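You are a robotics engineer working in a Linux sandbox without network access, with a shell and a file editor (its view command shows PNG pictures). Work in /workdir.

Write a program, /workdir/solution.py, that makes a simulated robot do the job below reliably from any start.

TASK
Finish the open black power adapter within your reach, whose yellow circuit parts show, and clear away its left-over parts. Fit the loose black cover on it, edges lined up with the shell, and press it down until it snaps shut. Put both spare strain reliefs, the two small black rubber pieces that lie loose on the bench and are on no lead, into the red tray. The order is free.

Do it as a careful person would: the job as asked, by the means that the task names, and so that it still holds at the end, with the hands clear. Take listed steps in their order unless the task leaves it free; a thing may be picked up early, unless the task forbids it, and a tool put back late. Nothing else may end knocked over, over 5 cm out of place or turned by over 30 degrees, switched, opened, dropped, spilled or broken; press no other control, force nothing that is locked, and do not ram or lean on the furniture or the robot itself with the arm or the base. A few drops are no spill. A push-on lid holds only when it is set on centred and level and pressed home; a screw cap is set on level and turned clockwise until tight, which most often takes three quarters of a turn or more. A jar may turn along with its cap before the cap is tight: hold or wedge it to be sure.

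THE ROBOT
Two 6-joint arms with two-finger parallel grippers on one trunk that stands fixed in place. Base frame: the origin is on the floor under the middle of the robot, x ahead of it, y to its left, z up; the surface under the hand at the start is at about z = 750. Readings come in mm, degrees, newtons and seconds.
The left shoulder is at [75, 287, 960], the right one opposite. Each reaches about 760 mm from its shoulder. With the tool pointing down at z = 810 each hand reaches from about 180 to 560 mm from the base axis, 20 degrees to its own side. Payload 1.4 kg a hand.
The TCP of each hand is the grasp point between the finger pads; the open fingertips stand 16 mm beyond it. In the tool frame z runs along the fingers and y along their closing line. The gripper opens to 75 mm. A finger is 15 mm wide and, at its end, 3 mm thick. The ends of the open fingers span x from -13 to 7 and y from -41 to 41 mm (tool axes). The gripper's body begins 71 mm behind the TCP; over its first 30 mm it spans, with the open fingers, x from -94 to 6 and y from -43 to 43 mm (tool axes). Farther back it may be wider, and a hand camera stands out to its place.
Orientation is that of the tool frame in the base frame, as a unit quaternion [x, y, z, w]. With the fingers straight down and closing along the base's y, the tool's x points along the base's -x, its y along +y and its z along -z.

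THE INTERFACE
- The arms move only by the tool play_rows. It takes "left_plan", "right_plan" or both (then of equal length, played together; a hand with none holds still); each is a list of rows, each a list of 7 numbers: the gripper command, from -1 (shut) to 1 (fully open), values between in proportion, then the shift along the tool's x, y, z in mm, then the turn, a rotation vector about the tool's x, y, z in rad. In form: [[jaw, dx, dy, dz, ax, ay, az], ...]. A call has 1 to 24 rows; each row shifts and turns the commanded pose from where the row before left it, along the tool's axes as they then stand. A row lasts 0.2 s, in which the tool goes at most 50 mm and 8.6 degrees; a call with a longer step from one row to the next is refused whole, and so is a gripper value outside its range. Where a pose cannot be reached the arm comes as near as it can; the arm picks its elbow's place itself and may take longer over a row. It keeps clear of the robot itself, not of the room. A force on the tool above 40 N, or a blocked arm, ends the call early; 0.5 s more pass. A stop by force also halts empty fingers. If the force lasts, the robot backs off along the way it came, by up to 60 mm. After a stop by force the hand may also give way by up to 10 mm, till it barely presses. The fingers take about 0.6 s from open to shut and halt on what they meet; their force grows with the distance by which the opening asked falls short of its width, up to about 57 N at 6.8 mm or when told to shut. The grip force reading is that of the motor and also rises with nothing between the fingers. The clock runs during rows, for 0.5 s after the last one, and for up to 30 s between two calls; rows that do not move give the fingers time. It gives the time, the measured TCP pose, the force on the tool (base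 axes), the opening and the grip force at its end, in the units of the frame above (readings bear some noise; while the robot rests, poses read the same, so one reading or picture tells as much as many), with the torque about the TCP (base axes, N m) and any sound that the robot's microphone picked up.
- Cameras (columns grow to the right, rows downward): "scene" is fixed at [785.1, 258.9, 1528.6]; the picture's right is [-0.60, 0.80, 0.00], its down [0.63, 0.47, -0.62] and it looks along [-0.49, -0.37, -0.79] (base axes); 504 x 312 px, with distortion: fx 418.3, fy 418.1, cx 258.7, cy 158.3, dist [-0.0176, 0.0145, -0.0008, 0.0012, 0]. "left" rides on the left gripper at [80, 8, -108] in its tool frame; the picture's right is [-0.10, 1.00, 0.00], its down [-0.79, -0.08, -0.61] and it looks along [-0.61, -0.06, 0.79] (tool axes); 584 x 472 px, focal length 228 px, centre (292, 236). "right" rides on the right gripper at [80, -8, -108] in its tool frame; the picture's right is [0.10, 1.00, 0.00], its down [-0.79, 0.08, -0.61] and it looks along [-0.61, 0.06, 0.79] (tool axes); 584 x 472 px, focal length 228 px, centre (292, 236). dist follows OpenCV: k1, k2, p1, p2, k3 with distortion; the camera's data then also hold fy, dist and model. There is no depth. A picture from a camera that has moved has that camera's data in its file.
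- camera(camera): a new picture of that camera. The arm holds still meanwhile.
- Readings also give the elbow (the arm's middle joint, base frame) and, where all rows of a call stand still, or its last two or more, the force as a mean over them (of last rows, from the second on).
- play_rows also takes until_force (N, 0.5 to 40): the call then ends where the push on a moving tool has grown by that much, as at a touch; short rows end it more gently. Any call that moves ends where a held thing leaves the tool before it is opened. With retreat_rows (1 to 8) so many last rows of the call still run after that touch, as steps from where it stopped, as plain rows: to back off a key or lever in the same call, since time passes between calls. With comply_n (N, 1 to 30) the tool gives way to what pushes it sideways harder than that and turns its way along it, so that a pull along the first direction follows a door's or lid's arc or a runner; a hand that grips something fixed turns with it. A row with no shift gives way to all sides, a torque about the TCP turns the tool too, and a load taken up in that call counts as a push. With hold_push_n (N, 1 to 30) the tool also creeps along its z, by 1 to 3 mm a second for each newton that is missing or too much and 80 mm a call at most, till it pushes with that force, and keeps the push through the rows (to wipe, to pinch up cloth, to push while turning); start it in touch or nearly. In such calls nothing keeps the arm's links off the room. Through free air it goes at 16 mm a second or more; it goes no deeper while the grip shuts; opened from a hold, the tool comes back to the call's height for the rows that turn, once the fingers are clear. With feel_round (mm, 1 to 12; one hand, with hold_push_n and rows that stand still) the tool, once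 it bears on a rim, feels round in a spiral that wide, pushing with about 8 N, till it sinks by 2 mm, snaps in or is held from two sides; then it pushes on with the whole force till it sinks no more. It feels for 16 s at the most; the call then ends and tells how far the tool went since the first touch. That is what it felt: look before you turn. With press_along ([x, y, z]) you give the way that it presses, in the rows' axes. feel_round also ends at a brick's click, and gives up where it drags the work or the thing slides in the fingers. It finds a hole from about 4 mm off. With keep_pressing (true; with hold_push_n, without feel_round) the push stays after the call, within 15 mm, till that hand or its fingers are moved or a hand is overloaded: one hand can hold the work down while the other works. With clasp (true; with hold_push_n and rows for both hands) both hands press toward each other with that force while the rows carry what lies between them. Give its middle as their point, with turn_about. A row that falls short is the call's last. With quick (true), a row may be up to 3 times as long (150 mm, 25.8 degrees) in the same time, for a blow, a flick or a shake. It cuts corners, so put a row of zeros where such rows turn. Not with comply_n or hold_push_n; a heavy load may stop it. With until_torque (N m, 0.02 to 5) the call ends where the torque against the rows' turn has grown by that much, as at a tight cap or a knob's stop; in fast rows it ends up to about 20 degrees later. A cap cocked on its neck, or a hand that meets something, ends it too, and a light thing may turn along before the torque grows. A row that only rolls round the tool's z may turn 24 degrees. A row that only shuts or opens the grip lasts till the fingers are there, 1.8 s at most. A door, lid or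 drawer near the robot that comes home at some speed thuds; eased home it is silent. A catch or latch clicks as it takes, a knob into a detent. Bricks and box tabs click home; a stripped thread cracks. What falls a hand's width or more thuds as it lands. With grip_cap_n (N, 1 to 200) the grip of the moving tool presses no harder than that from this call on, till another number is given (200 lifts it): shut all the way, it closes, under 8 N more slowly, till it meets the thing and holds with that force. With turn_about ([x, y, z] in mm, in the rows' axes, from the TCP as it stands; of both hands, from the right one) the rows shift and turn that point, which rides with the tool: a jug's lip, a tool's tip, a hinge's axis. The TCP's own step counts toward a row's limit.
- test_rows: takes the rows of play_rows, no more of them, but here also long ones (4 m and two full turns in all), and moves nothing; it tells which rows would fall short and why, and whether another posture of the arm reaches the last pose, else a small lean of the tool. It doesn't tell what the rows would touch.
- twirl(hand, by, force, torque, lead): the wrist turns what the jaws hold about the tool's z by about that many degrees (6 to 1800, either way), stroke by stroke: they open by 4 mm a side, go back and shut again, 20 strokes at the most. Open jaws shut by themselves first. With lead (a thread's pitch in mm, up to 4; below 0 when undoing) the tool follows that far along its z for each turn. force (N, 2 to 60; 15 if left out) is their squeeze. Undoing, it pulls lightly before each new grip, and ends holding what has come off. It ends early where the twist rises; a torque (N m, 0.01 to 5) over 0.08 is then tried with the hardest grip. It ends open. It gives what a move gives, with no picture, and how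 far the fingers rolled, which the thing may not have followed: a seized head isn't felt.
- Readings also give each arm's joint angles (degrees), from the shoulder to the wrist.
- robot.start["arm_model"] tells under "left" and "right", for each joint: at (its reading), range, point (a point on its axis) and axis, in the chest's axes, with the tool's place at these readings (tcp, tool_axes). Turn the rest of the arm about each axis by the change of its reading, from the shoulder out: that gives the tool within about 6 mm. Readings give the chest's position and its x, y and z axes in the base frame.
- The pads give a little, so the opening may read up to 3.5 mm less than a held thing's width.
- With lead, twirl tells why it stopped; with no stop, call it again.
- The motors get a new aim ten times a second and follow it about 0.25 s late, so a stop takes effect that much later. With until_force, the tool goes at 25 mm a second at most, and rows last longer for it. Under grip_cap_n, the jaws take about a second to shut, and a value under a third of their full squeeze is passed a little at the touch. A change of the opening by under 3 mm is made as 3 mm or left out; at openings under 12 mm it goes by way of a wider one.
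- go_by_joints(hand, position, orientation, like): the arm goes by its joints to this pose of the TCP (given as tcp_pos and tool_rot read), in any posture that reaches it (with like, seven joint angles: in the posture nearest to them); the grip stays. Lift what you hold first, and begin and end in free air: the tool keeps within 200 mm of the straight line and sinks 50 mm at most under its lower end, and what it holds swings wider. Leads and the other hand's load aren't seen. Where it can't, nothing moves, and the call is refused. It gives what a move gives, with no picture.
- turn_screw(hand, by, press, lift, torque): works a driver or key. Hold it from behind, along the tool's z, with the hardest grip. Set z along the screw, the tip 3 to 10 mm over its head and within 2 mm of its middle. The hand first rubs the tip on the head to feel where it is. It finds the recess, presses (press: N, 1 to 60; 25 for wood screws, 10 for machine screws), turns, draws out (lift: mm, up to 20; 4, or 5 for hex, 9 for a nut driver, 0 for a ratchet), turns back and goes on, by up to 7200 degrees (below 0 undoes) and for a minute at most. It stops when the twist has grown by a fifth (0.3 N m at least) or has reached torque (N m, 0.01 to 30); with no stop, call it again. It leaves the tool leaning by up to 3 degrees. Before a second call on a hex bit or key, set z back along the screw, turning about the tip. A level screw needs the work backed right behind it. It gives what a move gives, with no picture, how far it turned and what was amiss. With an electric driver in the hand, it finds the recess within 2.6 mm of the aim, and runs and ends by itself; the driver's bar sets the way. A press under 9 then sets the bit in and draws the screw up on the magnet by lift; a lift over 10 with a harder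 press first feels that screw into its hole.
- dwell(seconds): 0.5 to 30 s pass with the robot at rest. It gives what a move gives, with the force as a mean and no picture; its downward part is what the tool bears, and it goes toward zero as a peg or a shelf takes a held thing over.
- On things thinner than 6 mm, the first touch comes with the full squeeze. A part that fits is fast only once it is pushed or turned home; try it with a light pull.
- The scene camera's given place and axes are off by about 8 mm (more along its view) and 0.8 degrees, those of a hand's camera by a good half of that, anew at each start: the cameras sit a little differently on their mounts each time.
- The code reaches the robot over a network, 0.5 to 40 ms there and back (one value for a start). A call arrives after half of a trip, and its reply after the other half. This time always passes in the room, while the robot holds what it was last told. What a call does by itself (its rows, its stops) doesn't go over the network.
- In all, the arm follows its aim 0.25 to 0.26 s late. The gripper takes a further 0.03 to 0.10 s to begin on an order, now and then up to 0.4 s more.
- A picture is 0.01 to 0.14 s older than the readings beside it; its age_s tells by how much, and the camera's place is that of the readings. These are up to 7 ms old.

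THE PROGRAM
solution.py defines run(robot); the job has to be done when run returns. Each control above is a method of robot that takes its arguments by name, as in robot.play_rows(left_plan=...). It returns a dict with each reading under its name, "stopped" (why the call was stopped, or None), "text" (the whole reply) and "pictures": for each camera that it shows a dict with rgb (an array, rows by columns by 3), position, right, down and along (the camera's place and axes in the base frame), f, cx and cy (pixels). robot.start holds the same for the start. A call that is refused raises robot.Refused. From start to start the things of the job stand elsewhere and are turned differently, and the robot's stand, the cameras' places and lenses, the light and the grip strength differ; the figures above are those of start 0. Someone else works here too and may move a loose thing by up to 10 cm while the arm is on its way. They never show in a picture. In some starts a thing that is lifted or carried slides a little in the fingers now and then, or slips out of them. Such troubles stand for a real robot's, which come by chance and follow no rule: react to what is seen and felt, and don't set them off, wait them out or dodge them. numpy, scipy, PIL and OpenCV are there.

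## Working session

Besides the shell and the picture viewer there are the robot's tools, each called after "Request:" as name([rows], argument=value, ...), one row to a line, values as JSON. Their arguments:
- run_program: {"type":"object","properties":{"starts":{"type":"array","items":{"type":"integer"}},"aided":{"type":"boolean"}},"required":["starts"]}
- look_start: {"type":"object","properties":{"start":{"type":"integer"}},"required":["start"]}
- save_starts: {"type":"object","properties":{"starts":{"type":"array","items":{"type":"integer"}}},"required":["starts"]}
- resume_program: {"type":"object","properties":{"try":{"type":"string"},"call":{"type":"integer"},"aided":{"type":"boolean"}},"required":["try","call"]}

Start 0 reads:
clock: 0.0
left_tcp_pos: [261.5, 75.4, 991.8]
left_tool_rot: [0.001, 1.0, -0.004, -0.001]
left_ft_force: [-0.3, 0.3, -0.8]
left_wrist_torque: [-0.01, 0.01, -0.02]
left_width: 75.0
left_gripper_force: 0.0
left_joint angles: [42.3, 13.2, 0.0, 87.2, 79.4, 89.6, 42.1]
left_elbow: [119.0, 245.9, 1216.9]
right_tcp_pos: [299.1, -151.4, 991.6]
right_tool_rot: [-0.001, 1.0, 0.001, 0.006]
right_ft_force: [0.1, -1.0, 1.2]
right_wrist_torque: [0.0, 0.0, -0.01]
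right_width: 75.0
right_gripper_force: 0.1
right_joint angles: [27.8, 9.7, 0.0, 91.2, 78.3, 90.2, 27.7]
right_elbow: [117.1, -269.8, 1220.0]
chest position: [-0.1, -0.3, 959.8]
chest axes: [[1.0, 0.0002, 0.0], [-0.0002, 1.0, 0.0], [0.0, 0.0, 1.0]]
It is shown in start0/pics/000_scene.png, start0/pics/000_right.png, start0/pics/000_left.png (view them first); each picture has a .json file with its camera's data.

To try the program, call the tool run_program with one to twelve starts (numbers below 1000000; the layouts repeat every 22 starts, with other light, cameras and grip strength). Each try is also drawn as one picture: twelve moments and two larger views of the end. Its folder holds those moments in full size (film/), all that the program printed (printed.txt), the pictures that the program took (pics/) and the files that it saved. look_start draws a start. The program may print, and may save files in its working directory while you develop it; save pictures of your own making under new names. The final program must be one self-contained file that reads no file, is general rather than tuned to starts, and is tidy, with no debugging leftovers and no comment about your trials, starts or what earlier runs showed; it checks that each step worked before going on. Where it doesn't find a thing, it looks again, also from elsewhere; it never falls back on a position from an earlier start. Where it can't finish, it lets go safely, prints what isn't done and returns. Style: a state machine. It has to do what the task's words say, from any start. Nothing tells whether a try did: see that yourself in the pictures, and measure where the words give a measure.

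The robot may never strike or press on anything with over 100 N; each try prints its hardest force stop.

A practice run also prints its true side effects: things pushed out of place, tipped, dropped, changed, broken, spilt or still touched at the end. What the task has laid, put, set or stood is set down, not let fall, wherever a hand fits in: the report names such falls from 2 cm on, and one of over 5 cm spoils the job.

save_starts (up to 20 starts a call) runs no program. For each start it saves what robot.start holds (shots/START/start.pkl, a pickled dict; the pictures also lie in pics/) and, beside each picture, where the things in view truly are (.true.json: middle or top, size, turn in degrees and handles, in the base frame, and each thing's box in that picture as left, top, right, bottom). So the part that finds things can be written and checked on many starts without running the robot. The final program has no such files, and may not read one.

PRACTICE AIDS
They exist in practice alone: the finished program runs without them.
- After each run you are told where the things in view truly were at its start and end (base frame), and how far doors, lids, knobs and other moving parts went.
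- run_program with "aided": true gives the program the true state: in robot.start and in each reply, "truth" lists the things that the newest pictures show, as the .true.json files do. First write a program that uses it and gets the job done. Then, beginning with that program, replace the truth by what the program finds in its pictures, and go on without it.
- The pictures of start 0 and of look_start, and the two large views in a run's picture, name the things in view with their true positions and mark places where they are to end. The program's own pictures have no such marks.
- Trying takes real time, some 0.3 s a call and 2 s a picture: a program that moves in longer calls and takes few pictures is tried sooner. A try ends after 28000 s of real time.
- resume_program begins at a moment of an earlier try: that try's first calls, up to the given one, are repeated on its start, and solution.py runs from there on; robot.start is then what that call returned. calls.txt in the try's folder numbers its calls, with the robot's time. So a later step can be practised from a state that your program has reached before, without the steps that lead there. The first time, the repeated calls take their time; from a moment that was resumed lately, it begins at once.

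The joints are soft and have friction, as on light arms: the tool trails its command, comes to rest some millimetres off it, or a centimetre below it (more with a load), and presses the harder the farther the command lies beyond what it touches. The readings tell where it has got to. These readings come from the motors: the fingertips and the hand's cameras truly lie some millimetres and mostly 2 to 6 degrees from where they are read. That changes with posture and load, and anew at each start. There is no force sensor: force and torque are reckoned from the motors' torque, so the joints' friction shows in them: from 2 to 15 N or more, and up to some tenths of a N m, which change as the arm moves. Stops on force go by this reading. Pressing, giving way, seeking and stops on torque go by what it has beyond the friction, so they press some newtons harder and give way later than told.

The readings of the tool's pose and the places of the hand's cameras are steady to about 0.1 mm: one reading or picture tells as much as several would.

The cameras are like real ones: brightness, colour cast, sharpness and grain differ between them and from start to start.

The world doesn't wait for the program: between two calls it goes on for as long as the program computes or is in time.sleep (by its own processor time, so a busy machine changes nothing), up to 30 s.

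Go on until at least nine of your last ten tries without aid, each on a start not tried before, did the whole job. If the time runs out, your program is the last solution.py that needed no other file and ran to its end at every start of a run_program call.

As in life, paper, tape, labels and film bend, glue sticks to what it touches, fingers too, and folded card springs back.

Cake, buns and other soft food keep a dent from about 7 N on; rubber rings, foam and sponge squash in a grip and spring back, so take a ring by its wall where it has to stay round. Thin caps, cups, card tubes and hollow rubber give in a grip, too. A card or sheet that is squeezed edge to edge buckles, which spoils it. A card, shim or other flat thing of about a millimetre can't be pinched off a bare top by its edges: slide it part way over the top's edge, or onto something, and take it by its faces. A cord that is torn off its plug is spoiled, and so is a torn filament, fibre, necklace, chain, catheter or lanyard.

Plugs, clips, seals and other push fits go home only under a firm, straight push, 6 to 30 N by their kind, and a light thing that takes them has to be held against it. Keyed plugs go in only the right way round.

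```bash
cd /workdir; ls -laR . | head -50; cat start0/pics/*.json; nproc; free -g; python3 -c "import cv2, scipy, numpy; print(cv2.__version__, scipy.__version__, numpy.__version__)"
```

```text
.:
total 16
drwxr-xr-x  4 agent agent 4096 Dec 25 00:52 .
drwxr-xr-x 22 root  root  4096 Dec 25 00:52 ..
drwxr-xr-x  2 agent agent 4096 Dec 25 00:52 pics
drwxr-xr-x  3 agent agent 4096 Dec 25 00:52 start0

./pics:
total 8
drwxr-xr-x 2 agent agent 4096 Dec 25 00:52 .
drwxr-xr-x 4 agent agent 4096 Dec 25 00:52 ..

./start0:
total 12
drwxr-xr-x 3 agent agent 4096 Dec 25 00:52 .
drwxr-xr-x 4 agent agent 4096 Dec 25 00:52 ..
drwxr-xr-x 2 agent agent 4096 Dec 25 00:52 pics

./start0/pics:
total 1140
drwxr-xr-x 2 agent agent   4096 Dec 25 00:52 .
drwxr-xr-x 3 agent agent   4096 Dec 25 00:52 ..
-rw-r--r-- 1 agent agent    196 Jan  1  1970 000_left.json
-rw-r--r-- 1 agent agent 449129 Jan  1  1970 000_left.png
-rw-r--r-- 1 agent agent    196 Jan  1  1970 000_right.json
-rw-r--r-- 1 agent agent 453084 Jan  1  1970 000_right.png
-rw-r--r-- 1 agent agent    273 Jan  1  1970 000_scene.json
-rw-r--r-- 1 agent agent 240213 Jan  1  1970 000_scene.png
{"position": [182.1, 84.7, 1098.9], "right": [0.0997, 0.995, -0.0071], "down": [0.7872, -0.0746, 0.6121], "along": [0.6086, -0.0666, -0.7907], "f": 227.6, "cx": 292.0, "cy": 236.0, "age_s": 0.029}{"position": [218.1, -159.8, 1098.9], "right": [-0.0988, 0.9951, 0.0021], "down": [0.7786, 0.076, 0.6228], "along": [0.6196, 0.0632, -0.7824], "f": 227.6, "cx": 292.0, "cy": 236.0, "age_s": 0.032}{"position": [785.1, 258.9, 1528.6], "right": [-0.6003, 0.7998, 0.0], "down": [0.6298, 0.4727, -0.6163], "along": [-0.4929, -0.37, -0.7875], "f": 418.3, "cx": 258.7, "cy": 158.3, "fy": 418.1, "dist": [-0.0176, 0.0145, -0.0008, 0.0012, 0], "model": "radial", "age_s":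 0.089}2
               total        used        free      shared  buff/cache   available
Mem:               3           0           3           0           0           3
Swap:              0           0           0
4.12.0 1.16.1 2.3.5
```

View /workdir/start0/pics/000_scene.png

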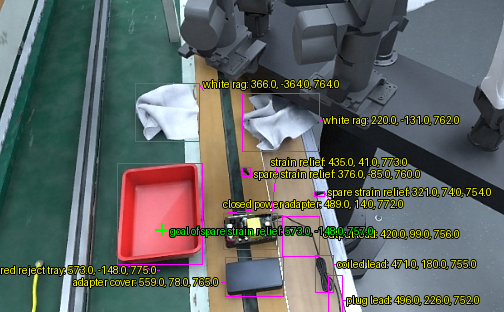

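View /workdir/start0/pics/000_right.png

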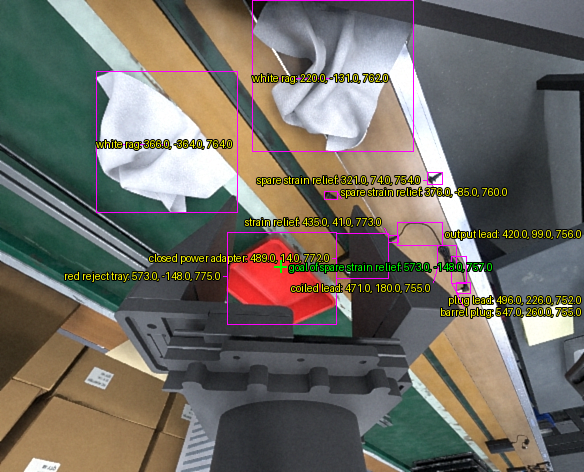

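View /workdir/start0/pics/000_left.png

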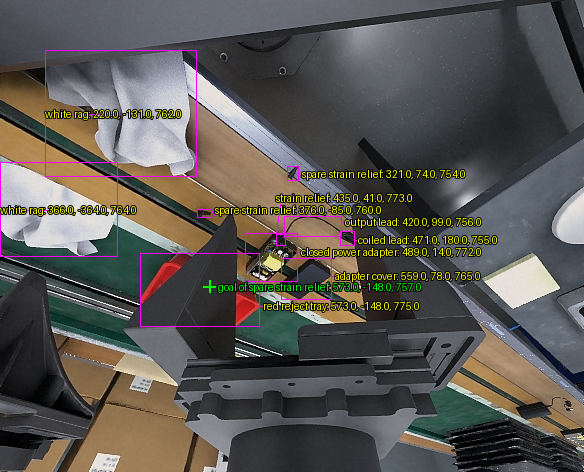

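Request:
save_starts(starts=[0,1,2,3,4,5,6,7,8,9,10,11,12,13,14,15,16,17,18,19])

```text
shots/0: start.pkl, pics/000_scene.true.json, pics/000_right.true.json, pics/000_left.true.json
shots/1: start.pkl, pics/000_scene.true.json, pics/000_right.true.json, pics/000_left.true.json
shots/2: start.pkl, pics/000_scene.true.json, pics/000_right.true.json, pics/000_left.true.json
shots/3: start.pkl, pics/000_scene.true.json, pics/000_right.true.json, pics/000_left.true.json
shots/4: start.pkl, pics/000_scene.true.json, pics/000_right.true.json, pics/000_left.true.json
shots/5: start.pkl, pics/000_scene.true.json, pics/000_right.true.json, pics/000_left.true.json
shots/6: start.pkl, pics/000_scene.true.json, pics/000_right.true.json, pics/000_left.true.json
shots/7: start.pkl, pics/000_scene.true.json, pics/000_right.true.json, pics/000_left.true.json
shots/8: start.pkl, pics/000_scene.true.json, pics/000_right.true.json, pics/000_left.true.json
shots/9: start.pkl, pics/000_scene.true.json, pics/000_right.true.json, pics/000_left.true.json
shots/10: start.pkl, pics/000_scene.true.json, pics/000_right.true.json, pics/000_left.true.json
shots/11: start.pkl, pics/000_scene.true.json, pics/000_right.true.json, pics/000_left.true.json
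shots/12: start.pkl, pics/000_scene.true.json, pics/000_right.true.json, pics/000_left.true.json
shots/13: start.pkl, pics/000_scene.true.json, pics/000_right.true.json, pics/000_left.true.json
shots/14: start.pkl, pics/000_scene.true.json, pics/000_right.true.json, pics/000_left.true.json
shots/15: start.pkl, pics/000_scene.true.json, pics/000_right.true.json, pics/000_left.true.json
shots/16: start.pkl, pics/000_scene.true.json, pics/000_right.true.json, pics/000_left.true.json
shots/17: start.pkl, pics/000_scene.true.json, pics/000_right.true.json, pics/000_left.true.json
shots/18: start.pkl, pics/000_scene.true.json, pics/000_right.true.json, pics/000_left.true.json
shots/19: start.pkl, pics/000_scene.true.json, pics/000_right.true.json, pics/000_left.true.json
```

Request:
save_starts(starts=[20,21,22,23,24,25,26,27,28,29,30,31,32,33,34,35,36,37,38,39])

```text
shots/20: start.pkl, pics/000_scene.true.json, pics/000_right.true.json, pics/000_left.true.json
shots/21: start.pkl, pics/000_scene.true.json, pics/000_right.true.json, pics/000_left.true.json
shots/22: start.pkl, pics/000_scene.true.json, pics/000_right.true.json, pics/000_left.true.json
shots/23: start.pkl, pics/000_scene.true.json, pics/000_right.true.json, pics/000_left.true.json
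shots/24: start.pkl, pics/000_scene.true.json, pics/000_right.true.json, pics/000_left.true.json
shots/25: start.pkl, pics/000_scene.true.json, pics/000_right.true.json, pics/000_left.true.json
shots/26: start.pkl, pics/000_scene.true.json, pics/000_right.true.json, pics/000_left.true.json
shots/27: start.pkl, pics/000_scene.true.json, pics/000_right.true.json, pics/000_left.true.json
shots/28: start.pkl, pics/000_scene.true.json, pics/000_right.true.json, pics/000_left.true.json
shots/29: start.pkl, pics/000_scene.true.json, pics/000_right.true.json, pics/000_left.true.json
shots/30: start.pkl, pics/000_scene.true.json, pics/000_right.true.json, pics/000_left.true.json
shots/31: start.pkl, pics/000_scene.true.json, pics/000_right.true.json, pics/000_left.true.json
shots/32: start.pkl, pics/000_scene.true.json, pics/000_right.true.json, pics/000_left.true.json
shots/33: start.pkl, pics/000_scene.true.json, pics/000_right.true.json, pics/000_left.true.json
shots/34: start.pkl, pics/000_scene.true.json, pics/000_right.true.json, pics/000_left.true.json
shots/35: start.pkl, pics/000_scene.true.json, pics/000_right.true.json, pics/000_left.true.json
shots/36: start.pkl, pics/000_scene.true.json, pics/000_right.true.json, pics/000_left.true.json
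shots/37: start.pkl, pics/000_scene.true.json, pics/000_right.true.json, pics/000_left.true.json
shots/38: start.pkl, pics/000_scene.true.json, pics/000_right.true.json, pics/000_left.true.json
shots/39: start.pkl, pics/000_scene.true.json, pics/000_right.true.json, pics/000_left.true.json
```

```bash
cd /workdir; ls shots/0 shots/0/pics; cat shots/0/pics/000_scene.true.json; echo; python3 -c "
import pickle
d=pickle.load(open('shots/0/start.pkl','rb'))
for k,v in d.items():
    if k=='pictures':
        for c,p in v.items(): print(c,{a:(b if a!='rgb' else b.shape) for a,b in p.items()})
    else: print(k,':',v)
"
```

```text
shots/0:
pics
start.pkl

shots/0/pics:
000_left.json
000_left.png
000_left.true.json
000_right.json
000_right.png
000_right.true.json
000_scene.json
000_scene.png
000_scene.true.json
{"time_s": 0.0, "things": [{"name": "closed power adapter", "centre": [489.0, 14.0, 772.0], "size": [58.0, 104.0, 32.0], "yaw": -133.0, "tilt": 0, "foot_top_z": [756.0, 788.0], "box": [223, 213, 277, 249]}, {"name": "spare strain relief", "centre": [321.0, 74.0, 754.0], "size": [10.0, 21.0, 10.0], "yaw": -130.0, "tilt": 9, "foot_top_z": [748.0, 761.0], "box": [314, 191, 324, 196]}, {"name": "red reject tray", "centre": [573.0, -148.0, 775.0], "size": [200.0, 150.0, 50.0], "yaw": -135.0, "tilt": 0, "foot_top_z": [750.0, 800.0], "box": [117, 163, 202, 264]}, {"name": "spare strain relief", "centre": [376.0, -85.0, 760.0], "size": [10.0, 21.0, 10.0], "yaw": 163.0, "tilt": 9, "foot_top_z": [754.0, 767.0], "box": [242, 167, 250, 176]}, {"name": "white rag", "centre": [220.0, -131.0, 762.0], "corners": [[252.0, -194.0, 764.0], [297.0, -78.0, 764.0], [138.0, -41.0, 742.0], [146.0, -196.0, 757.0]], "top_z": 795.0, "own_corners": [[306.0, -111.0, 760.0], [252.0, -137.0, 753.0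], [191.0, -226.0, 758.0], [138.0, -41.0, 742.0]], "lies_open": 0.49, "box": [242, 93, 319, 151]}, {"name": "strain relief", "centre": [435.0, 41.0, 773.0], "size": [10.0, 21.0, 10.0], "yaw": -133.0, "tilt": 0, "foot_top_z": [769.0, 778.0], "box": [271, 215, 282, 221]}, {"name": "output lead", "centre": [420.0, 99.0, 756.0], "corners": [[428.0, 48.0, 773.0], [446.0, 153.0, 754.0], [446.0, 153.0, 754.0], [417.0, 59.0, 764.0]], "top_z": 774.0, "box": [282, 216, 319, 256]}, {"name": "white rag", "centre": [366.0, -364.0, 764.0], "corners": [[363.0, -448.0, 755.0], [446.0, -328.0, 755.0], [365.0, -242.0, 751.0], [255.0, -400.0, 756.0]], "top_z": 794.0, "own_corners": [[446.0, -328.0, 755.0], [387.0, -353.0, 751.0], [265.0, -423.0, 753.0], [365.0, -242.0, 751.0]], "lies_open": 0.4, "box": [135, 83, 199, 141]}, {"name": "coiled lead", "centre": [471.0, 180.0, 755.0], "size": [76.0, 21.0, 10.0], "yaw": 47.0, "tilt": 0, "foot_top_z": [750.0, 760.0], "box": [315, 255, 333, 292]}, {"name": "plug lead", "centre": [496.0, 226.0, 752.0], "corners": [[469.0, 188.0, 754.0], [532.0, 257.0, 755.0], [532.0, 257.0, 755.0], [468.0, 193.0, 753.0]], "top_z": 755.0, "box": [328, 275, 342, 321]}, {"name": "adapter cover", "centre": [559.0, 78.0, 765.0], "size": [58.0, 104.0, 19.0], "yaw": -135.0, "tilt": 0, "foot_top_z": [756.0, 775.0], "box": [225, 257, 283, 296]}, {"name": "barrel plug", "centre": [547.0, 260.0, 755.0], "size": [10.0, 28.0, 24.0], "yaw": -135.0, "tilt": 90, "foot_top_z": [750.0, 760.0]}]}
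stopped : None
text : clock: 0.0
left_tcp_pos: [261.5, 75.4, 991.8]
left_tool_rot: [0.001, 1.0, -0.004, -0.001]
left_ft_force: [-0.3, 0.3, -0.8]
left_wrist_torque: [-0.01, 0.01, -0.02]
left_width: 75.0
left_gripper_force: 0.0
left_joint angles: [42.3, 13.2, 0.0, 87.2, 79.4, 89.6, 42.1]
left_elbow: [119.0, 245.9, 1216.9]
right_tcp_pos: [299.1, -151.4, 991.6]
right_tool_rot: [-0.001, 1.0, 0.001, 0.006]
right_ft_force: [0.1, -1.0, 1.2]
right_wrist_torque: [0.0, 0.0, -0.01]
right_width: 75.0
right_gripper_force: 0.1
right_joint angles: [27.8, 9.7, 0.0, 91.2, 78.3, 90.2, 27.7]
right_elbow: [117.1, -269.8, 1220.0]
chest position: [-0.1, -0.3, 959.8]
chest axes: [[1.0, 0.0002, 0.0], [-0.0002, 1.0, 0.0], [0.0, 0.0, 1.0]]
clock : 0.0
left_tcp_pos : [261.5, 75.4, 991.8]
left_tool_rot : [0.001, 1.0, -0.004, -0.001]
left_ft_force : [-0.3, 0.3, -0.8]
left_wrist_torque : [-0.01, 0.01, -0.02]
left_width : 75.0
left_gripper_force : 0.0
left_joint angles : [42.3, 13.2, 0.0, 87.2, 79.4, 89.6, 42.1]
left_elbow : [119.0, 245.9, 1216.9]
right_tcp_pos : [299.1, -151.4, 991.6]
right_tool_rot : [-0.001, 1.0, 0.001, 0.006]
right_ft_force : [0.1, -1.0, 1.2]
right_wrist_torque : [0.0, 0.0, -0.01]
right_width : 75.0
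right_gripper_force : 0.1
right_joint angles : [27.8, 9.7, 0.0, 91.2, 78.3, 90.2, 27.7]
right_elbow : [117.1, -269.8, 1220.0]
chest position : [-0.1, -0.3, 959.8]
chest axes : [[1.0, 0.0002, 0.0], [-0.0002, 1.0, 0.0], [0.0, 0.0, 1.0]]
scene {'position': array([ 785.1,  258.9, 1528.6]), 'right': array([-0.6003,  0.7998,  0.    ]), 'down': array([ 0.6298,  0.4727, -0.6163]), 'along': array([-0.4929, -0.37  , -0.7875]), 'f': 418.3, 'cx': 258.7, 'cy': 158.3, 'fy': 418.1, 'dist': array([-0.0176,  0.0145, -0.0008,  0.0012,  0.    ]), 'model': 'radial', 'age_s': 0.089, 'rgb': (312, 504, 3)}
right {'position': array([ 218.1, -159.8, 1098.9]), 'right': array([-0.0988,  0.9951,  0.0021]), 'down': array([0.7786, 0.076 , 0.6228]), 'along': array([ 0.6196,  0.0632, -0.7824]), 'f': 227.6, 'cx': 292.0, 'cy': 236.0, 'age_s': 0.032, 'rgb': (472, 584, 3)}
left {'position': array([ 182.1,   84.7, 1098.9]), 'right': array([ 0.0997,  0.995 , -0.0071]), 'down': array([ 0.7872, -0.0746,  0.6121]), 'along': array([ 0.6086, -0.0666, -0.7907]), 'f': 227.6, 'cx': 292.0, 'cy': 236.0, 'age_s': 0.029, 'rgb': (472, 584, 3)}
arm_model : {'left': {'at': [42.26, 13.18, 0.0, 87.19, 79.38, 89.59, 42.13], 'range': [[-148.0, 173.0], [-88.0, 118.0], [0.0, 0.0], [2.0, 175.0], [-88.0, 88.0], [2.0, 178.0], [-118.0, 118.0]], 'point': [[60.0, 300.0, -40.9], [74.8, 286.5, 0.0], [74.8, 286.5, 0.0], [119.3, 246.1, 257.0], [305.7, 76.7, 272.0], [335.2, 50.0, 198.1], [305.9, 76.2, 162.7]], 'axis': [[0.0, 0.0, -1.0], [0.6725, 0.7401, 0.0], [0.0, 0.0, 0.0], [0.6725, 0.7401, 0.0], [0.6725, 0.7401, 0.0], [0.7401, -0.6725, 0.0044], [0.0015, 0.0083, 1.0]], 'slides': [False, False, False, False, False, False, False], 'tcp': [261.7, 75.2, 31.7], 'tool_axes': [[-1.0, 0.0024, 0.0015], [0.0024, 1.0, -0.0083], [-0.0015, -0.0083, -1.0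]]}, 'right': {'at': [27.81, 9.74, 0.0, 91.2, 78.34, 90.23, 27.75], 'range': [[-148.0, 173.0], [-88.0, 118.0], [0.0, 0.0], [2.0, 175.0], [-88.0, 88.0], [2.0, 178.0], [-118.0, 118.0]], 'point': [[60.0, -300.0, -40.9], [77.7, -290.6, 0.0], [77.7, -290.6, 0.0], [117.2, -269.8, 260.2], [340.0, -152.3, 272.6], [375.8, -133.4, 199.1], [341.3, -151.8, 163.3]], 'axis': [[0.0, 0.0, 1.0], [-0.4665, 0.8845, 0.0], [0.0, 0.0, 0.0], [-0.4665, 0.8845, 0.0], [-0.4665, 0.8845, 0.0], [-0.8844, -0.4665, -0.0125], [0.0129, 0.0022, -0.9999]], 'slides': [False, False, False, False, False, False, False], 'tcp': [299.0, -151.5, 31.7], 'tool_axes': [[-0.9999, -0.001, -0.0129], [-0.0011, 1.0, 0.0022], [0.0129, 0.0022, -0.9999]]}}
```

```bash
cd /workdir; mkdir -p view; python3 -c "
import pickle,cv2,numpy as np
for g in range(2):
    ims=[]
    for s in range(g*12,g*12+12):
        d=pickle.load(open(f'shots/{s}/start.pkl','rb'))
        im=np.ascontiguousarray(d['pictures']['scene']['rgb'][:,:,::-1]).copy()
        cv2.putText(im,str(s),(5,20),0,0.7,(0,255,255),2)
        ims.append(im)
    cv2.imwrite(f'view/scenes{g}.png',np.vstack([np.hstack(ims[i*3:i*3+3]) for i in range(4)]))
"
```

```text
(no output)
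```

View /workdir/view/scenes0.png

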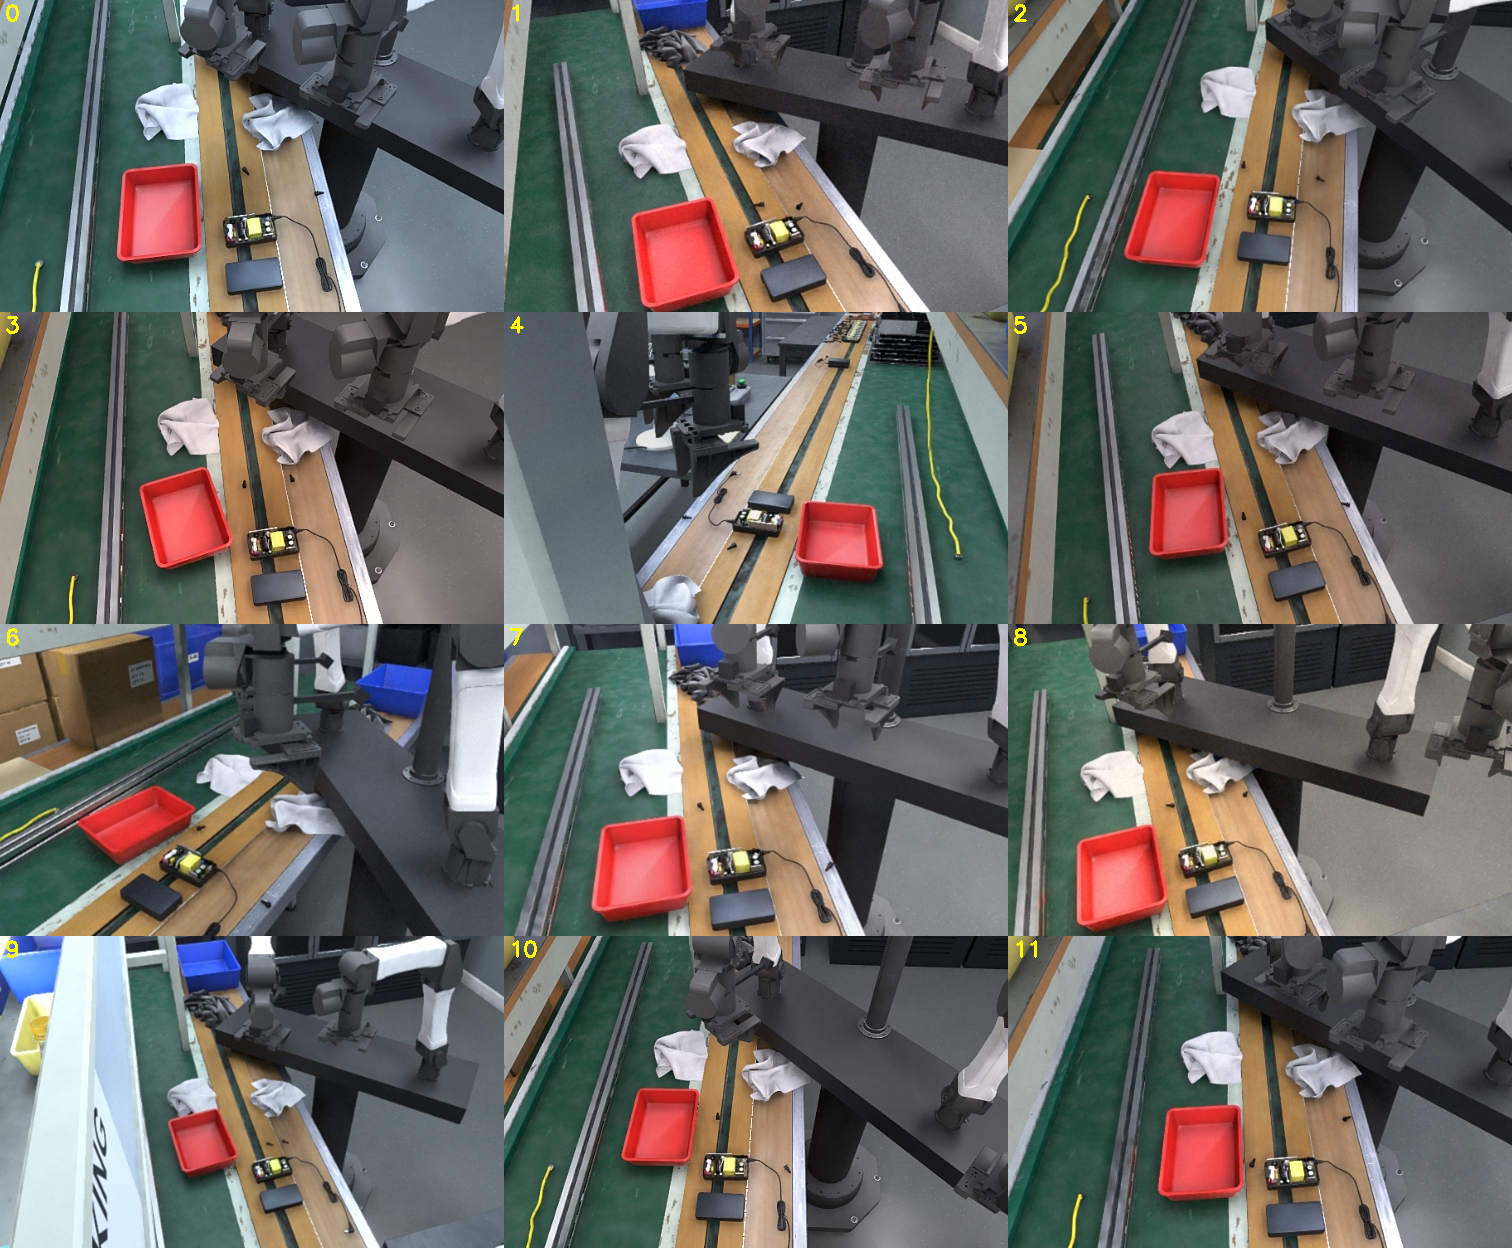

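View /workdir/view/scenes1.png

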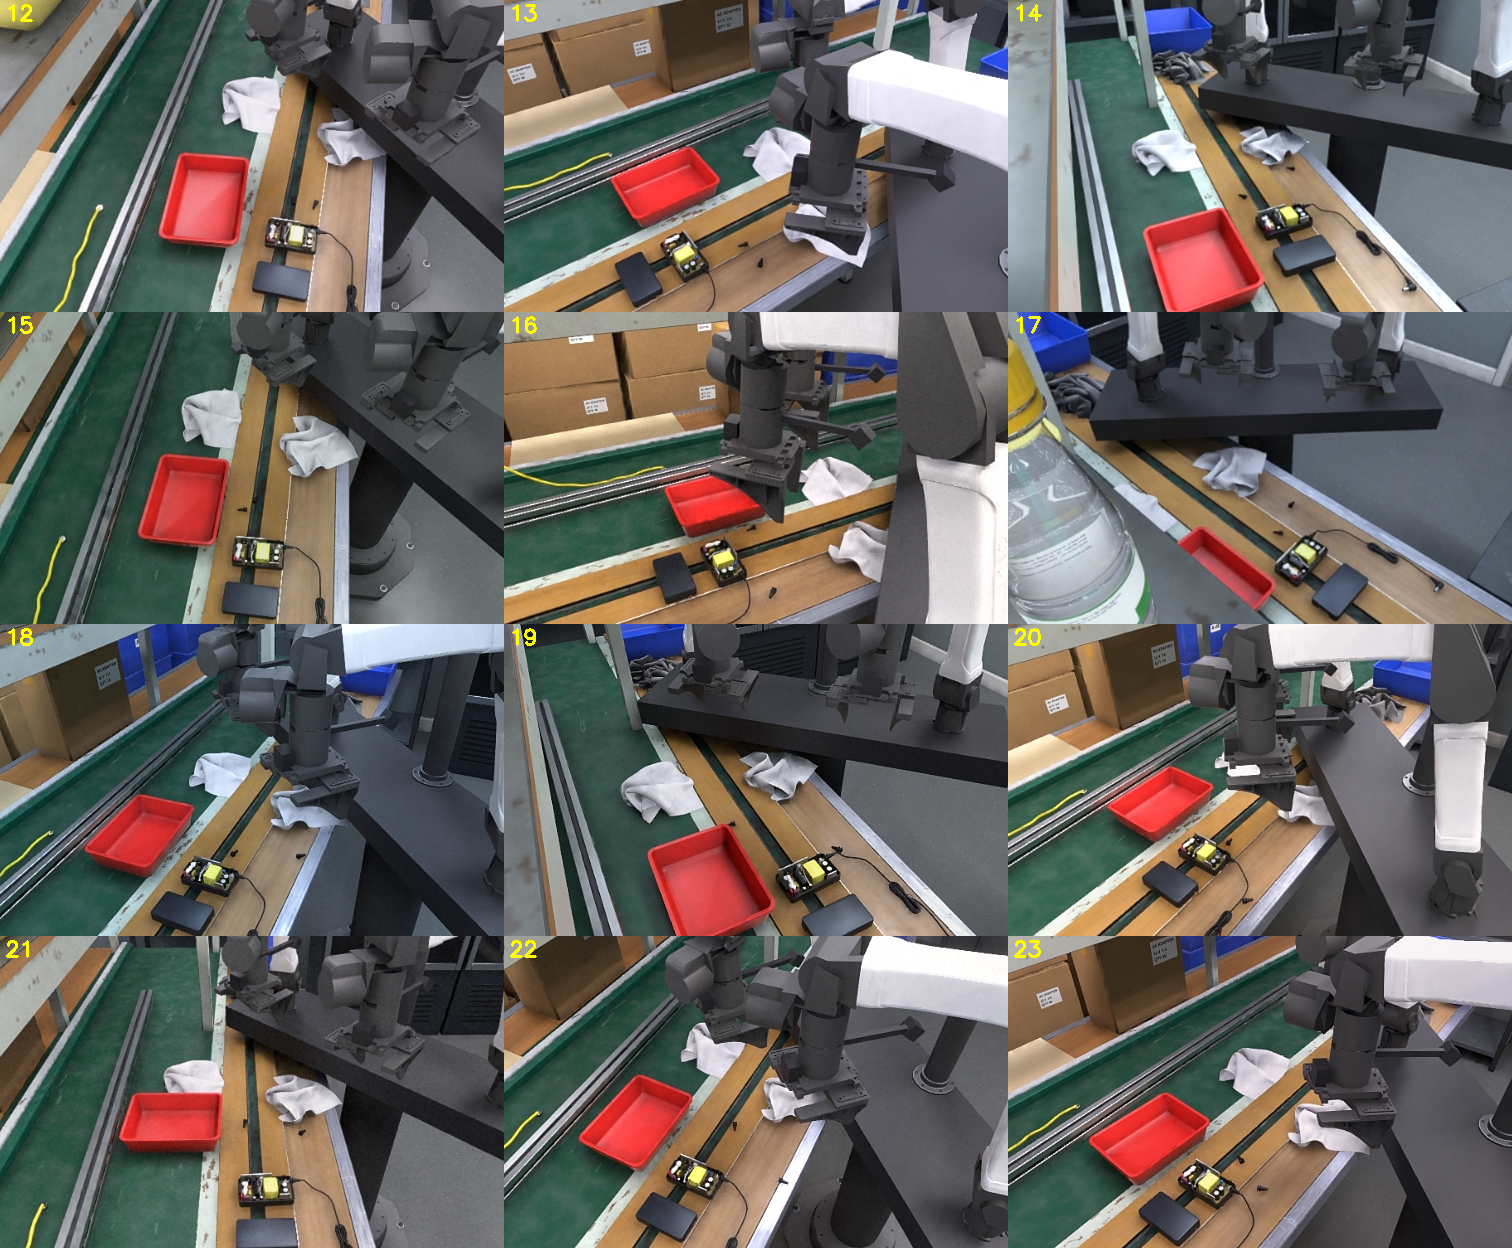

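```bash
cd /workdir; python3 -c "
import json,pickle
for s in range(24):
    T={}
    for c in ['scene','left','right']:
        for t in json.load(open(f'shots/{s}/pics/000_{c}.true.json'))['things']:
            T[(t['name'],tuple(t['centre']))]=t
    d=pickle.load(open(f'shots/{s}/start.pkl','rb'))
    print(s,'cam',d['pictures']['scene']['position'],'L',d['left_tcp_pos'],'R',d['right_tcp_pos'])
    print('   ',' | '.join(f\"{k[0][:9]} {[int(x) for x in k[1]]} {t.get('yaw')}/{t.get('tilt')}\" for k,t in sorted(T.items()) if k[0] in ('closed power adapter','adapter cover','red reject tray','spare strain relief')))
    print('   others',set(k[0] for k in T)-{'closed power adapter','adapter cover','red reject tray','spare strain relief','white rag','coiled lead','plug lead','barrel plug','strain relief','output lead'})
"
```

```text
0 cam [ 785.1  258.9 1528.6] L [261.5, 75.4, 991.8] R [299.1, -151.4, 991.6]
    adapter c [559, 78, 765] -135.0/0 | closed po [489, 14, 772] -133.0/0 | red rejec [573, -148, 775] -135.0/0 | spare str [321, 74, 754] -130.0/9 | spare str [376, -85, 760] 163.0/9
   others set()
1 cam [1002.7  165.5 1387.3] L [306.8, 131.8, 991.9] R [289.0, -162.9, 991.2]
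    adapter c [594, 43, 765] -135.0/0 | closed po [524, -22, 772] -133.0/0 | red rejec [634, -153, 775] 42.0/0 | spare str [417, -7, 754] -98.0/9 | spare str [453, -84, 760] 22.0/9
   others set()
2 cam [ 761.   383.4 1541.7] L [259.0, 89.1, 991.2] R [254.2, -95.5, 1022.6]
    adapter c [559, 78, 765] -135.0/0 | closed po [489, 14, 772] -133.0/0 | red rejec [666, -82, 775] -133.0/0 | spare str [350, 16, 754] -160.0/9 | spare str [465, -124, 760] -41.0/9
   others set()
3 cam [ 791.5  219.  1568.9] L [256.4, 90.6, 1022.8] R [302.8, -137.9, 991.5]
    adapter c [559, 78, 765] -135.0/0 | closed po [489, 14, 772] -133.0/0 | red rejec [559, -168, 775] -123.0/0 | spare str [322, -55, 754] -36.0/9 | spare str [404, -131, 760] -50.0/9
   others set()
4 cam [ 100.5 -619.  1305. ] L [283.4, 174.2, 991.4] R [267.8, -55.7, 992.1]
    adapter c [523, 113, 765] -135.0/0 | closed po [453, 49, 772] -133.0/0 | red rejec [560, -93, 775] -128.0/0 | spare str [330, 165, 754] 59.0/9 | spare str [371, 11, 760] -83.0/9
   others set()
5 cam [ 875.6  208.6 1549. ] L [264.5, 71.8, 1024.2] R [288.8, -165.3, 1018.9]
    adapter c [559, 78, 765] -135.0/0 | closed po [489, 14, 772] -133.0/0 | red rejec [539, -195, 775] -143.0/0 | spare str [335, 89, 754] 6.0/9 | spare str [477, -96, 760] -51.0/9
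   others set()
6 cam [ 471.8  704.2 1311.6] L [293.8, 156.0, 991.8] R [269.1, -52.0, 991.7]
    adapter c [559, 149, 765] -135.0/0 | closed po [489, 84, 772] -133.0/0 | red rejec [586, -67, 775] -144.0/0 | spare str [359, 197, 754] 35.0/9 | spare str [452, -46, 760] -60.0/9
   others set()
7 cam [ 906.8  285.6 1342.4] L [266.4, 54.5, 992.3] R [294.3, -153.5, 991.0]
    adapter c [559, 7, 765] -135.0/0 | closed po [489, -57, 772] -133.0/0 | red rejec [589, -187, 775] -133.0/0 | spare str [384, 80, 754] 86.0/9 | spare str [387, -232, 760] 160.0/9
   others set()
8 cam [ 903.2  411.  1469.4] L [261.3, 461.0, 1020.7] R [293.8, -155.4, 991.4]
    adapter c [523, 113, 765] -135.0/0 | closed po [453, 49, 772] -133.0/0 | red rejec [568, -69, 775] -135.0/0 | spare str [225, 23, 754] -84.0/9 | spare str [347, -119, 760] 10.0/9
   others {'desk fan', 'desk fan vanes', 'desk fan cord', 'aluminium profile'}
9 cam [1209.2  343.2 1692.4] L [256.8, 89.1, 1029.5] R [310.2, -124.7, 991.6]
    adapter c [629, 78, 765] -135.0/0 | closed po [559, 14, 772] -133.0/0 | red rejec [579, -204, 775] -130.0/0 | spare str [440, -4, 754] -170.0/9 | spare str [475, -38, 760] -170.0/9
   others set()
10 cam [ 743.2  392.8 1640.8] L [267.4, 454.5, 1024.4] R [307.7, -132.0, 991.5]
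    adapter c [559, 78, 765] -135.0/0 | closed po [489, 14, 772] -133.0/0 | red rejec [535, -168, 775] -134.0/0 | spare str [382, 109, 754] 171.0/9 | spare str [409, -117, 760] -37.0/9
   others {'desk fan', 'desk fan vanes', 'desk fan cord'}
11 cam [ 854.3  349.2 1492. ] L [304.1, 136.5, 991.6] R [263.7, -71.1, 991.6]
    adapter c [559, 148, 765] -135.0/0 | closed po [489, 84, 772] -133.0/0 | red rejec [573, -78, 775] -135.0/0 | spare str [290, 85, 754] -105.0/9 | spare str [517, 6, 760] -67.0/9
   others set()
12 cam [ 703.9  318.5 1539.4] L [251.9, 106.2, 1032.4] R [298.0, -148.1, 1012.2]
    adapter c [523, 113, 765] -135.0/0 | closed po [453, 49, 772] -133.0/0 | red rejec [557, -112, 775] -128.0/0 | spare str [366, 14, 760] 119.0/9 | spare str [396, -25, 753] -25.0/9
   others {'aluminium profile'}
13 cam [ 307.3  501.9 1457.3] L [258.8, 81.5, 991.8] R [300.1, -143.2, 991.5]
    adapter c [629, 78, 765] -135.0/0 | closed po [559, 14, 772] -133.0/0 | red rejec [659, -160, 775] -135.0/0 | spare str [408, -8, 754] -3.0/9 | spare str [451, -39, 760] 113.0/9
   others set()
14 cam [1087.8  148.5 1334.2] L [266.6, 63.2, 992.2] R [329.2, -216.3, 991.4]
    adapter c [559, 7, 765] -135.0/0 | closed po [489, -57, 772] -133.0/0 | red rejec [656, -150, 775] -133.0/0 | spare str [292, -112, 754] -8.0/9 | spare str [440, -171, 760] -17.0/9
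   others {'aluminium profile'}
15 cam [ 720.3  307.  1545.8] L [244.5, 119.8, 1033.4] R [298.4, -147.1, 991.0]
    adapter c [594, 113, 765] -135.0/0 | closed po [524, 49, 772] -133.0/0 | red rejec [573, -136, 775] 46.0/0 | spare str [444, -61, 753] -63.0/9 | spare str [487, -55, 760] 50.0/9
   others set()
16 cam [ 177.6  588.  1348.5] L [313.0, 114.9, 991.8] R [315.8, -108.4, 991.9]
    adapter c [523, 113, 765] -135.0/0 | closed po [453, 49, 772] -133.0/0 | red rejec [537, -113, 775] -135.0/0 | spare str [342, 81, 754] 174.0/9 | spare str [441, -71, 760] 138.0/9
   others {'aluminium profile'}
17 cam [1006.6  -27.  1464.7] L [294.0, 157.8, 991.0] R [257.8, -86.4, 1025.5]
    adapter c [594, 113, 765] -135.0/0 | closed po [524, 49, 772] -133.0/0 | red rejec [580, -129, 775] 46.0/0 | spare str [365, 45, 754] -124.0/9 | spare str [449, 8, 760] -20.0/9
   others set()
18 cam [ 602.3  597.9 1389.7] L [305.5, 130.6, 991.4] R [295.8, -156.0, 991.7]
    adapter c [559, 78, 765] -135.0/0 | closed po [489, 14, 772] -133.0/0 | red rejec [590, -153, 775] 49.0/0 | spare str [289, 18, 754] -85.0/9 | spare str [419, -39, 760] -54.0/9
   others set()
19 cam [ 948.9  153.  1371.5] L [300.9, 140.0, 991.4] R [311.0, -122.7, 991.5]
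    adapter c [559, 149, 765] -135.0/0 | closed po [489, 84, 772] -133.0/0 | red rejec [564, -71, 775] 44.0/0 | spare str [398, 120, 754] -19.0/9 | spare str [404, -96, 760] 32.0/9
   others set()
20 cam [ 424.7  633.2 1381.2] L [305.9, 131.7, 991.9] R [263.6, -73.4, 991.9]
    adapter c [523, 113, 765] -135.0/0 | closed po [453, 49, 772] -133.0/0 | red rejec [544, -126, 775] -134.0/0 | spare str [376, 170, 754] -77.0/9 | spare str [396, 12, 760] -29.0/9
   others set()
21 cam [ 915.6  383.5 1407.1] L [310.2, 120.3, 992.1] R [299.0, -146.7, 991.6]
    adapter c [594, 113, 765] -135.0/0 | closed po [524, 49, 772] -133.0/0 | red rejec [527, -218, 775] 134.0/0 | spare str [335, -8, 754] -90.0/9 | spare str [410, -117, 760] 123.0/9
   others set()
22 cam [ 504.   456.3 1526.4] L [253.4, 98.0, 1024.5] R [312.1, -117.5, 992.1]
    adapter c [559, 78, 765] -135.0/0 | closed po [489, 13, 772] -133.0/0 | red rejec [573, -148, 775] -135.0/0 | spare str [321, 74, 754] -131.0/9 | spare str [376, -85, 760] 163.0/9
   others set()
23 cam [ 481.6  491.6 1416.9] L [265.1, 68.4, 991.8] R [237.7, -134.7, 1032.9]
    adapter c [594, 42, 765] -135.0/0 | closed po [524, -22, 772] -133.0/0 | red rejec [634, -153, 775] 42.0/0 | spare str [417, -7, 754] -98.0/9 | spare str [453, -84, 760] 22.0/9
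   others set()
```

```bash
cd /workdir; python3 -c "
import pickle,cv2,numpy as np
ims=[]
for s in [0,4,8,9,12,19]:
    d=pickle.load(open(f'shots/{s}/start.pkl','rb'))
    im=np.ascontiguousarray(d['pictures']['left']['rgb'][:,:,::-1]).copy()
    cv2.putText(im,str(s),(5,20),0,0.7,(0,255,255),2)
    ims.append(im)
cv2.imwrite(f'view/lefts.png',np.vstack([np.hstack(ims[i*3:i*3+3]) for i in range(2)]))
d=pickle.load(open(f'shots/7/start.pkl','rb'))
im=d['pictures']['scene']['rgb'][:,:,::-1]
cv2.imwrite('view/z.png',cv2.resize(im[160:312,170:350],None,fx=7,fy=7,interpolation=cv2.INTER_CUBIC))
"; cat shots/8/pics/000_left.true.json
```

```text
{"time_s": 0.0, "things": [{"name": "closed power adapter", "centre": [453.0, 49.0, 772.0], "size": [58.0, 104.0, 32.0], "yaw": -133.0, "tilt": 0, "foot_top_z": [756.0, 788.0], "box": [70, 226, 118, 272]}, {"name": "spare strain relief", "centre": [225.0, 23.0, 754.0], "size": [10.0, 21.0, 10.0], "yaw": -84.0, "tilt": 9, "foot_top_z": [748.0, 761.0]}, {"name": "red reject tray", "centre": [568.0, -69.0, 775.0], "size": [200.0, 150.0, 50.0], "yaw": -135.0, "tilt": 0, "foot_top_z": [750.0, 800.0], "box": [7, 256, 130, 330]}, {"name": "spare strain relief", "centre": [347.0, -119.0, 760.0], "size": [10.0, 21.0, 10.0], "yaw": 10.0, "tilt": 9, "foot_top_z": [754.0, 767.0]}, {"name": "white rag", "centre": [185.0, -96.0, 762.0], "corners": [[217.0, -158.0, 764.0], [262.0, -42.0, 764.0], [103.0, -5.0, 742.0], [110.0, -161.0, 757.0]], "top_z": 795.0, "own_corners": [[270.0, -76.0, 760.0], [216.0, -102.0, 753.0], [156.0, -191.0, 758.0], [103.0, -5.0, 742.0]], "lies_open": 0.49}, {"name": "white rag", "centre": [330.0, -329.0, 764.0], "corners": [[328.0, -412.0, 755.0], [411.0, -293.0, 755.0], [329.0, -207.0, 751.0], [220.0, -365.0, 756.0]],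 "top_z": 794.0, "own_corners": [[411.0, -293.0, 755.0], [351.0, -317.0, 751.0], [230.0, -387.0, 753.0], [329.0, -207.0, 751.0]], "lies_open": 0.4}, {"name": "desk fan vanes", "centre": [452.0, 717.0, 932.0], "moves": "turns", "axis": [-0.77, -0.64, 0.0], "pivot": [432.0, 699.0, 932.0], "now": -0.0, "shut_open": [0.0, 180.0], "box": [482, 237, 584, 351]}, {"name": "strain relief", "centre": [400.0, 77.0, 773.0], "size": [10.0, 21.0, 10.0], "yaw": -133.0, "tilt": 0, "foot_top_z": [769.0, 778.0], "box": [83, 226, 92, 237]}, {"name": "desk fan", "centre": [413.0, 684.0, 879.0], "size": [214.0, 201.0, 319.0], "yaw": 130.0, "tilt": 0, "foot_top_z": [720.0, 1039.0], "handles": [[424.0, 693.0, 831.0]], "box": [366, 150, 584, 371]}, {"name": "output lead", "centre": [384.0, 134.0, 756.0], "corners": [[393.0, 83.0, 773.0], [410.0, 188.0, 754.0], [410.0, 188.0, 754.0], [382.0, 94.0, 764.0]], "top_z": 774.0, "box": [89, 208, 154, 228]}, {"name": "plug lead", "centre": [460.0, 261.0, 752.0], "corners": [[434.0, 223.0, 754.0], [497.0, 292.0, 755.0], [497.0, 292.0, 755.0], [433.0, 228.0, 753.0]], "top_z": 755.0, "box": [177, 229, 211, 243]}, {"name": "barrel plug", "centre": [512.0, 295.0, 755.0], "size": [10.0, 28.0, 24.0], "yaw": -135.0, "tilt": 90, "foot_top_z": [750.0, 760.0]}, {"name": "coiled lead", "centre": [436.0, 215.0, 755.0], "size": [76.0, 21.0, 10.0], "yaw": 47.0, "tilt": 0, "foot_top_z": [750.0, 760.0], "box": [153, 221, 190, 241]}, {"name": "adapter cover", "centre": [523.0, 113.0, 765.0], "size": [58.0, 104.0, 19.0], "yaw": -135.0, "tilt": 0, "foot_top_z": [756.0, 775.0], "box": [122, 249, 166, 289]}, {"name": "desk fan cord", "centre": [224.0, 771.0, 727.0], "corners": [[357.0, 637.0, 732.0], [140.0, 907.0, 770.0], [139.0, 906.0, 756.0], [357.0, 637.0, 732.0]], "top_z":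 770.0, "box": [386, 0, 581, 167]}, {"name": "aluminium profile", "centre": [672.0, -205.0, 770.0], "size": [1680.0, 40.0, 40.0], "yaw": -133.0, "tilt": 0, "foot_top_z": [750.0, 790.0], "box": [0, 295, 255, 362]}]}
```

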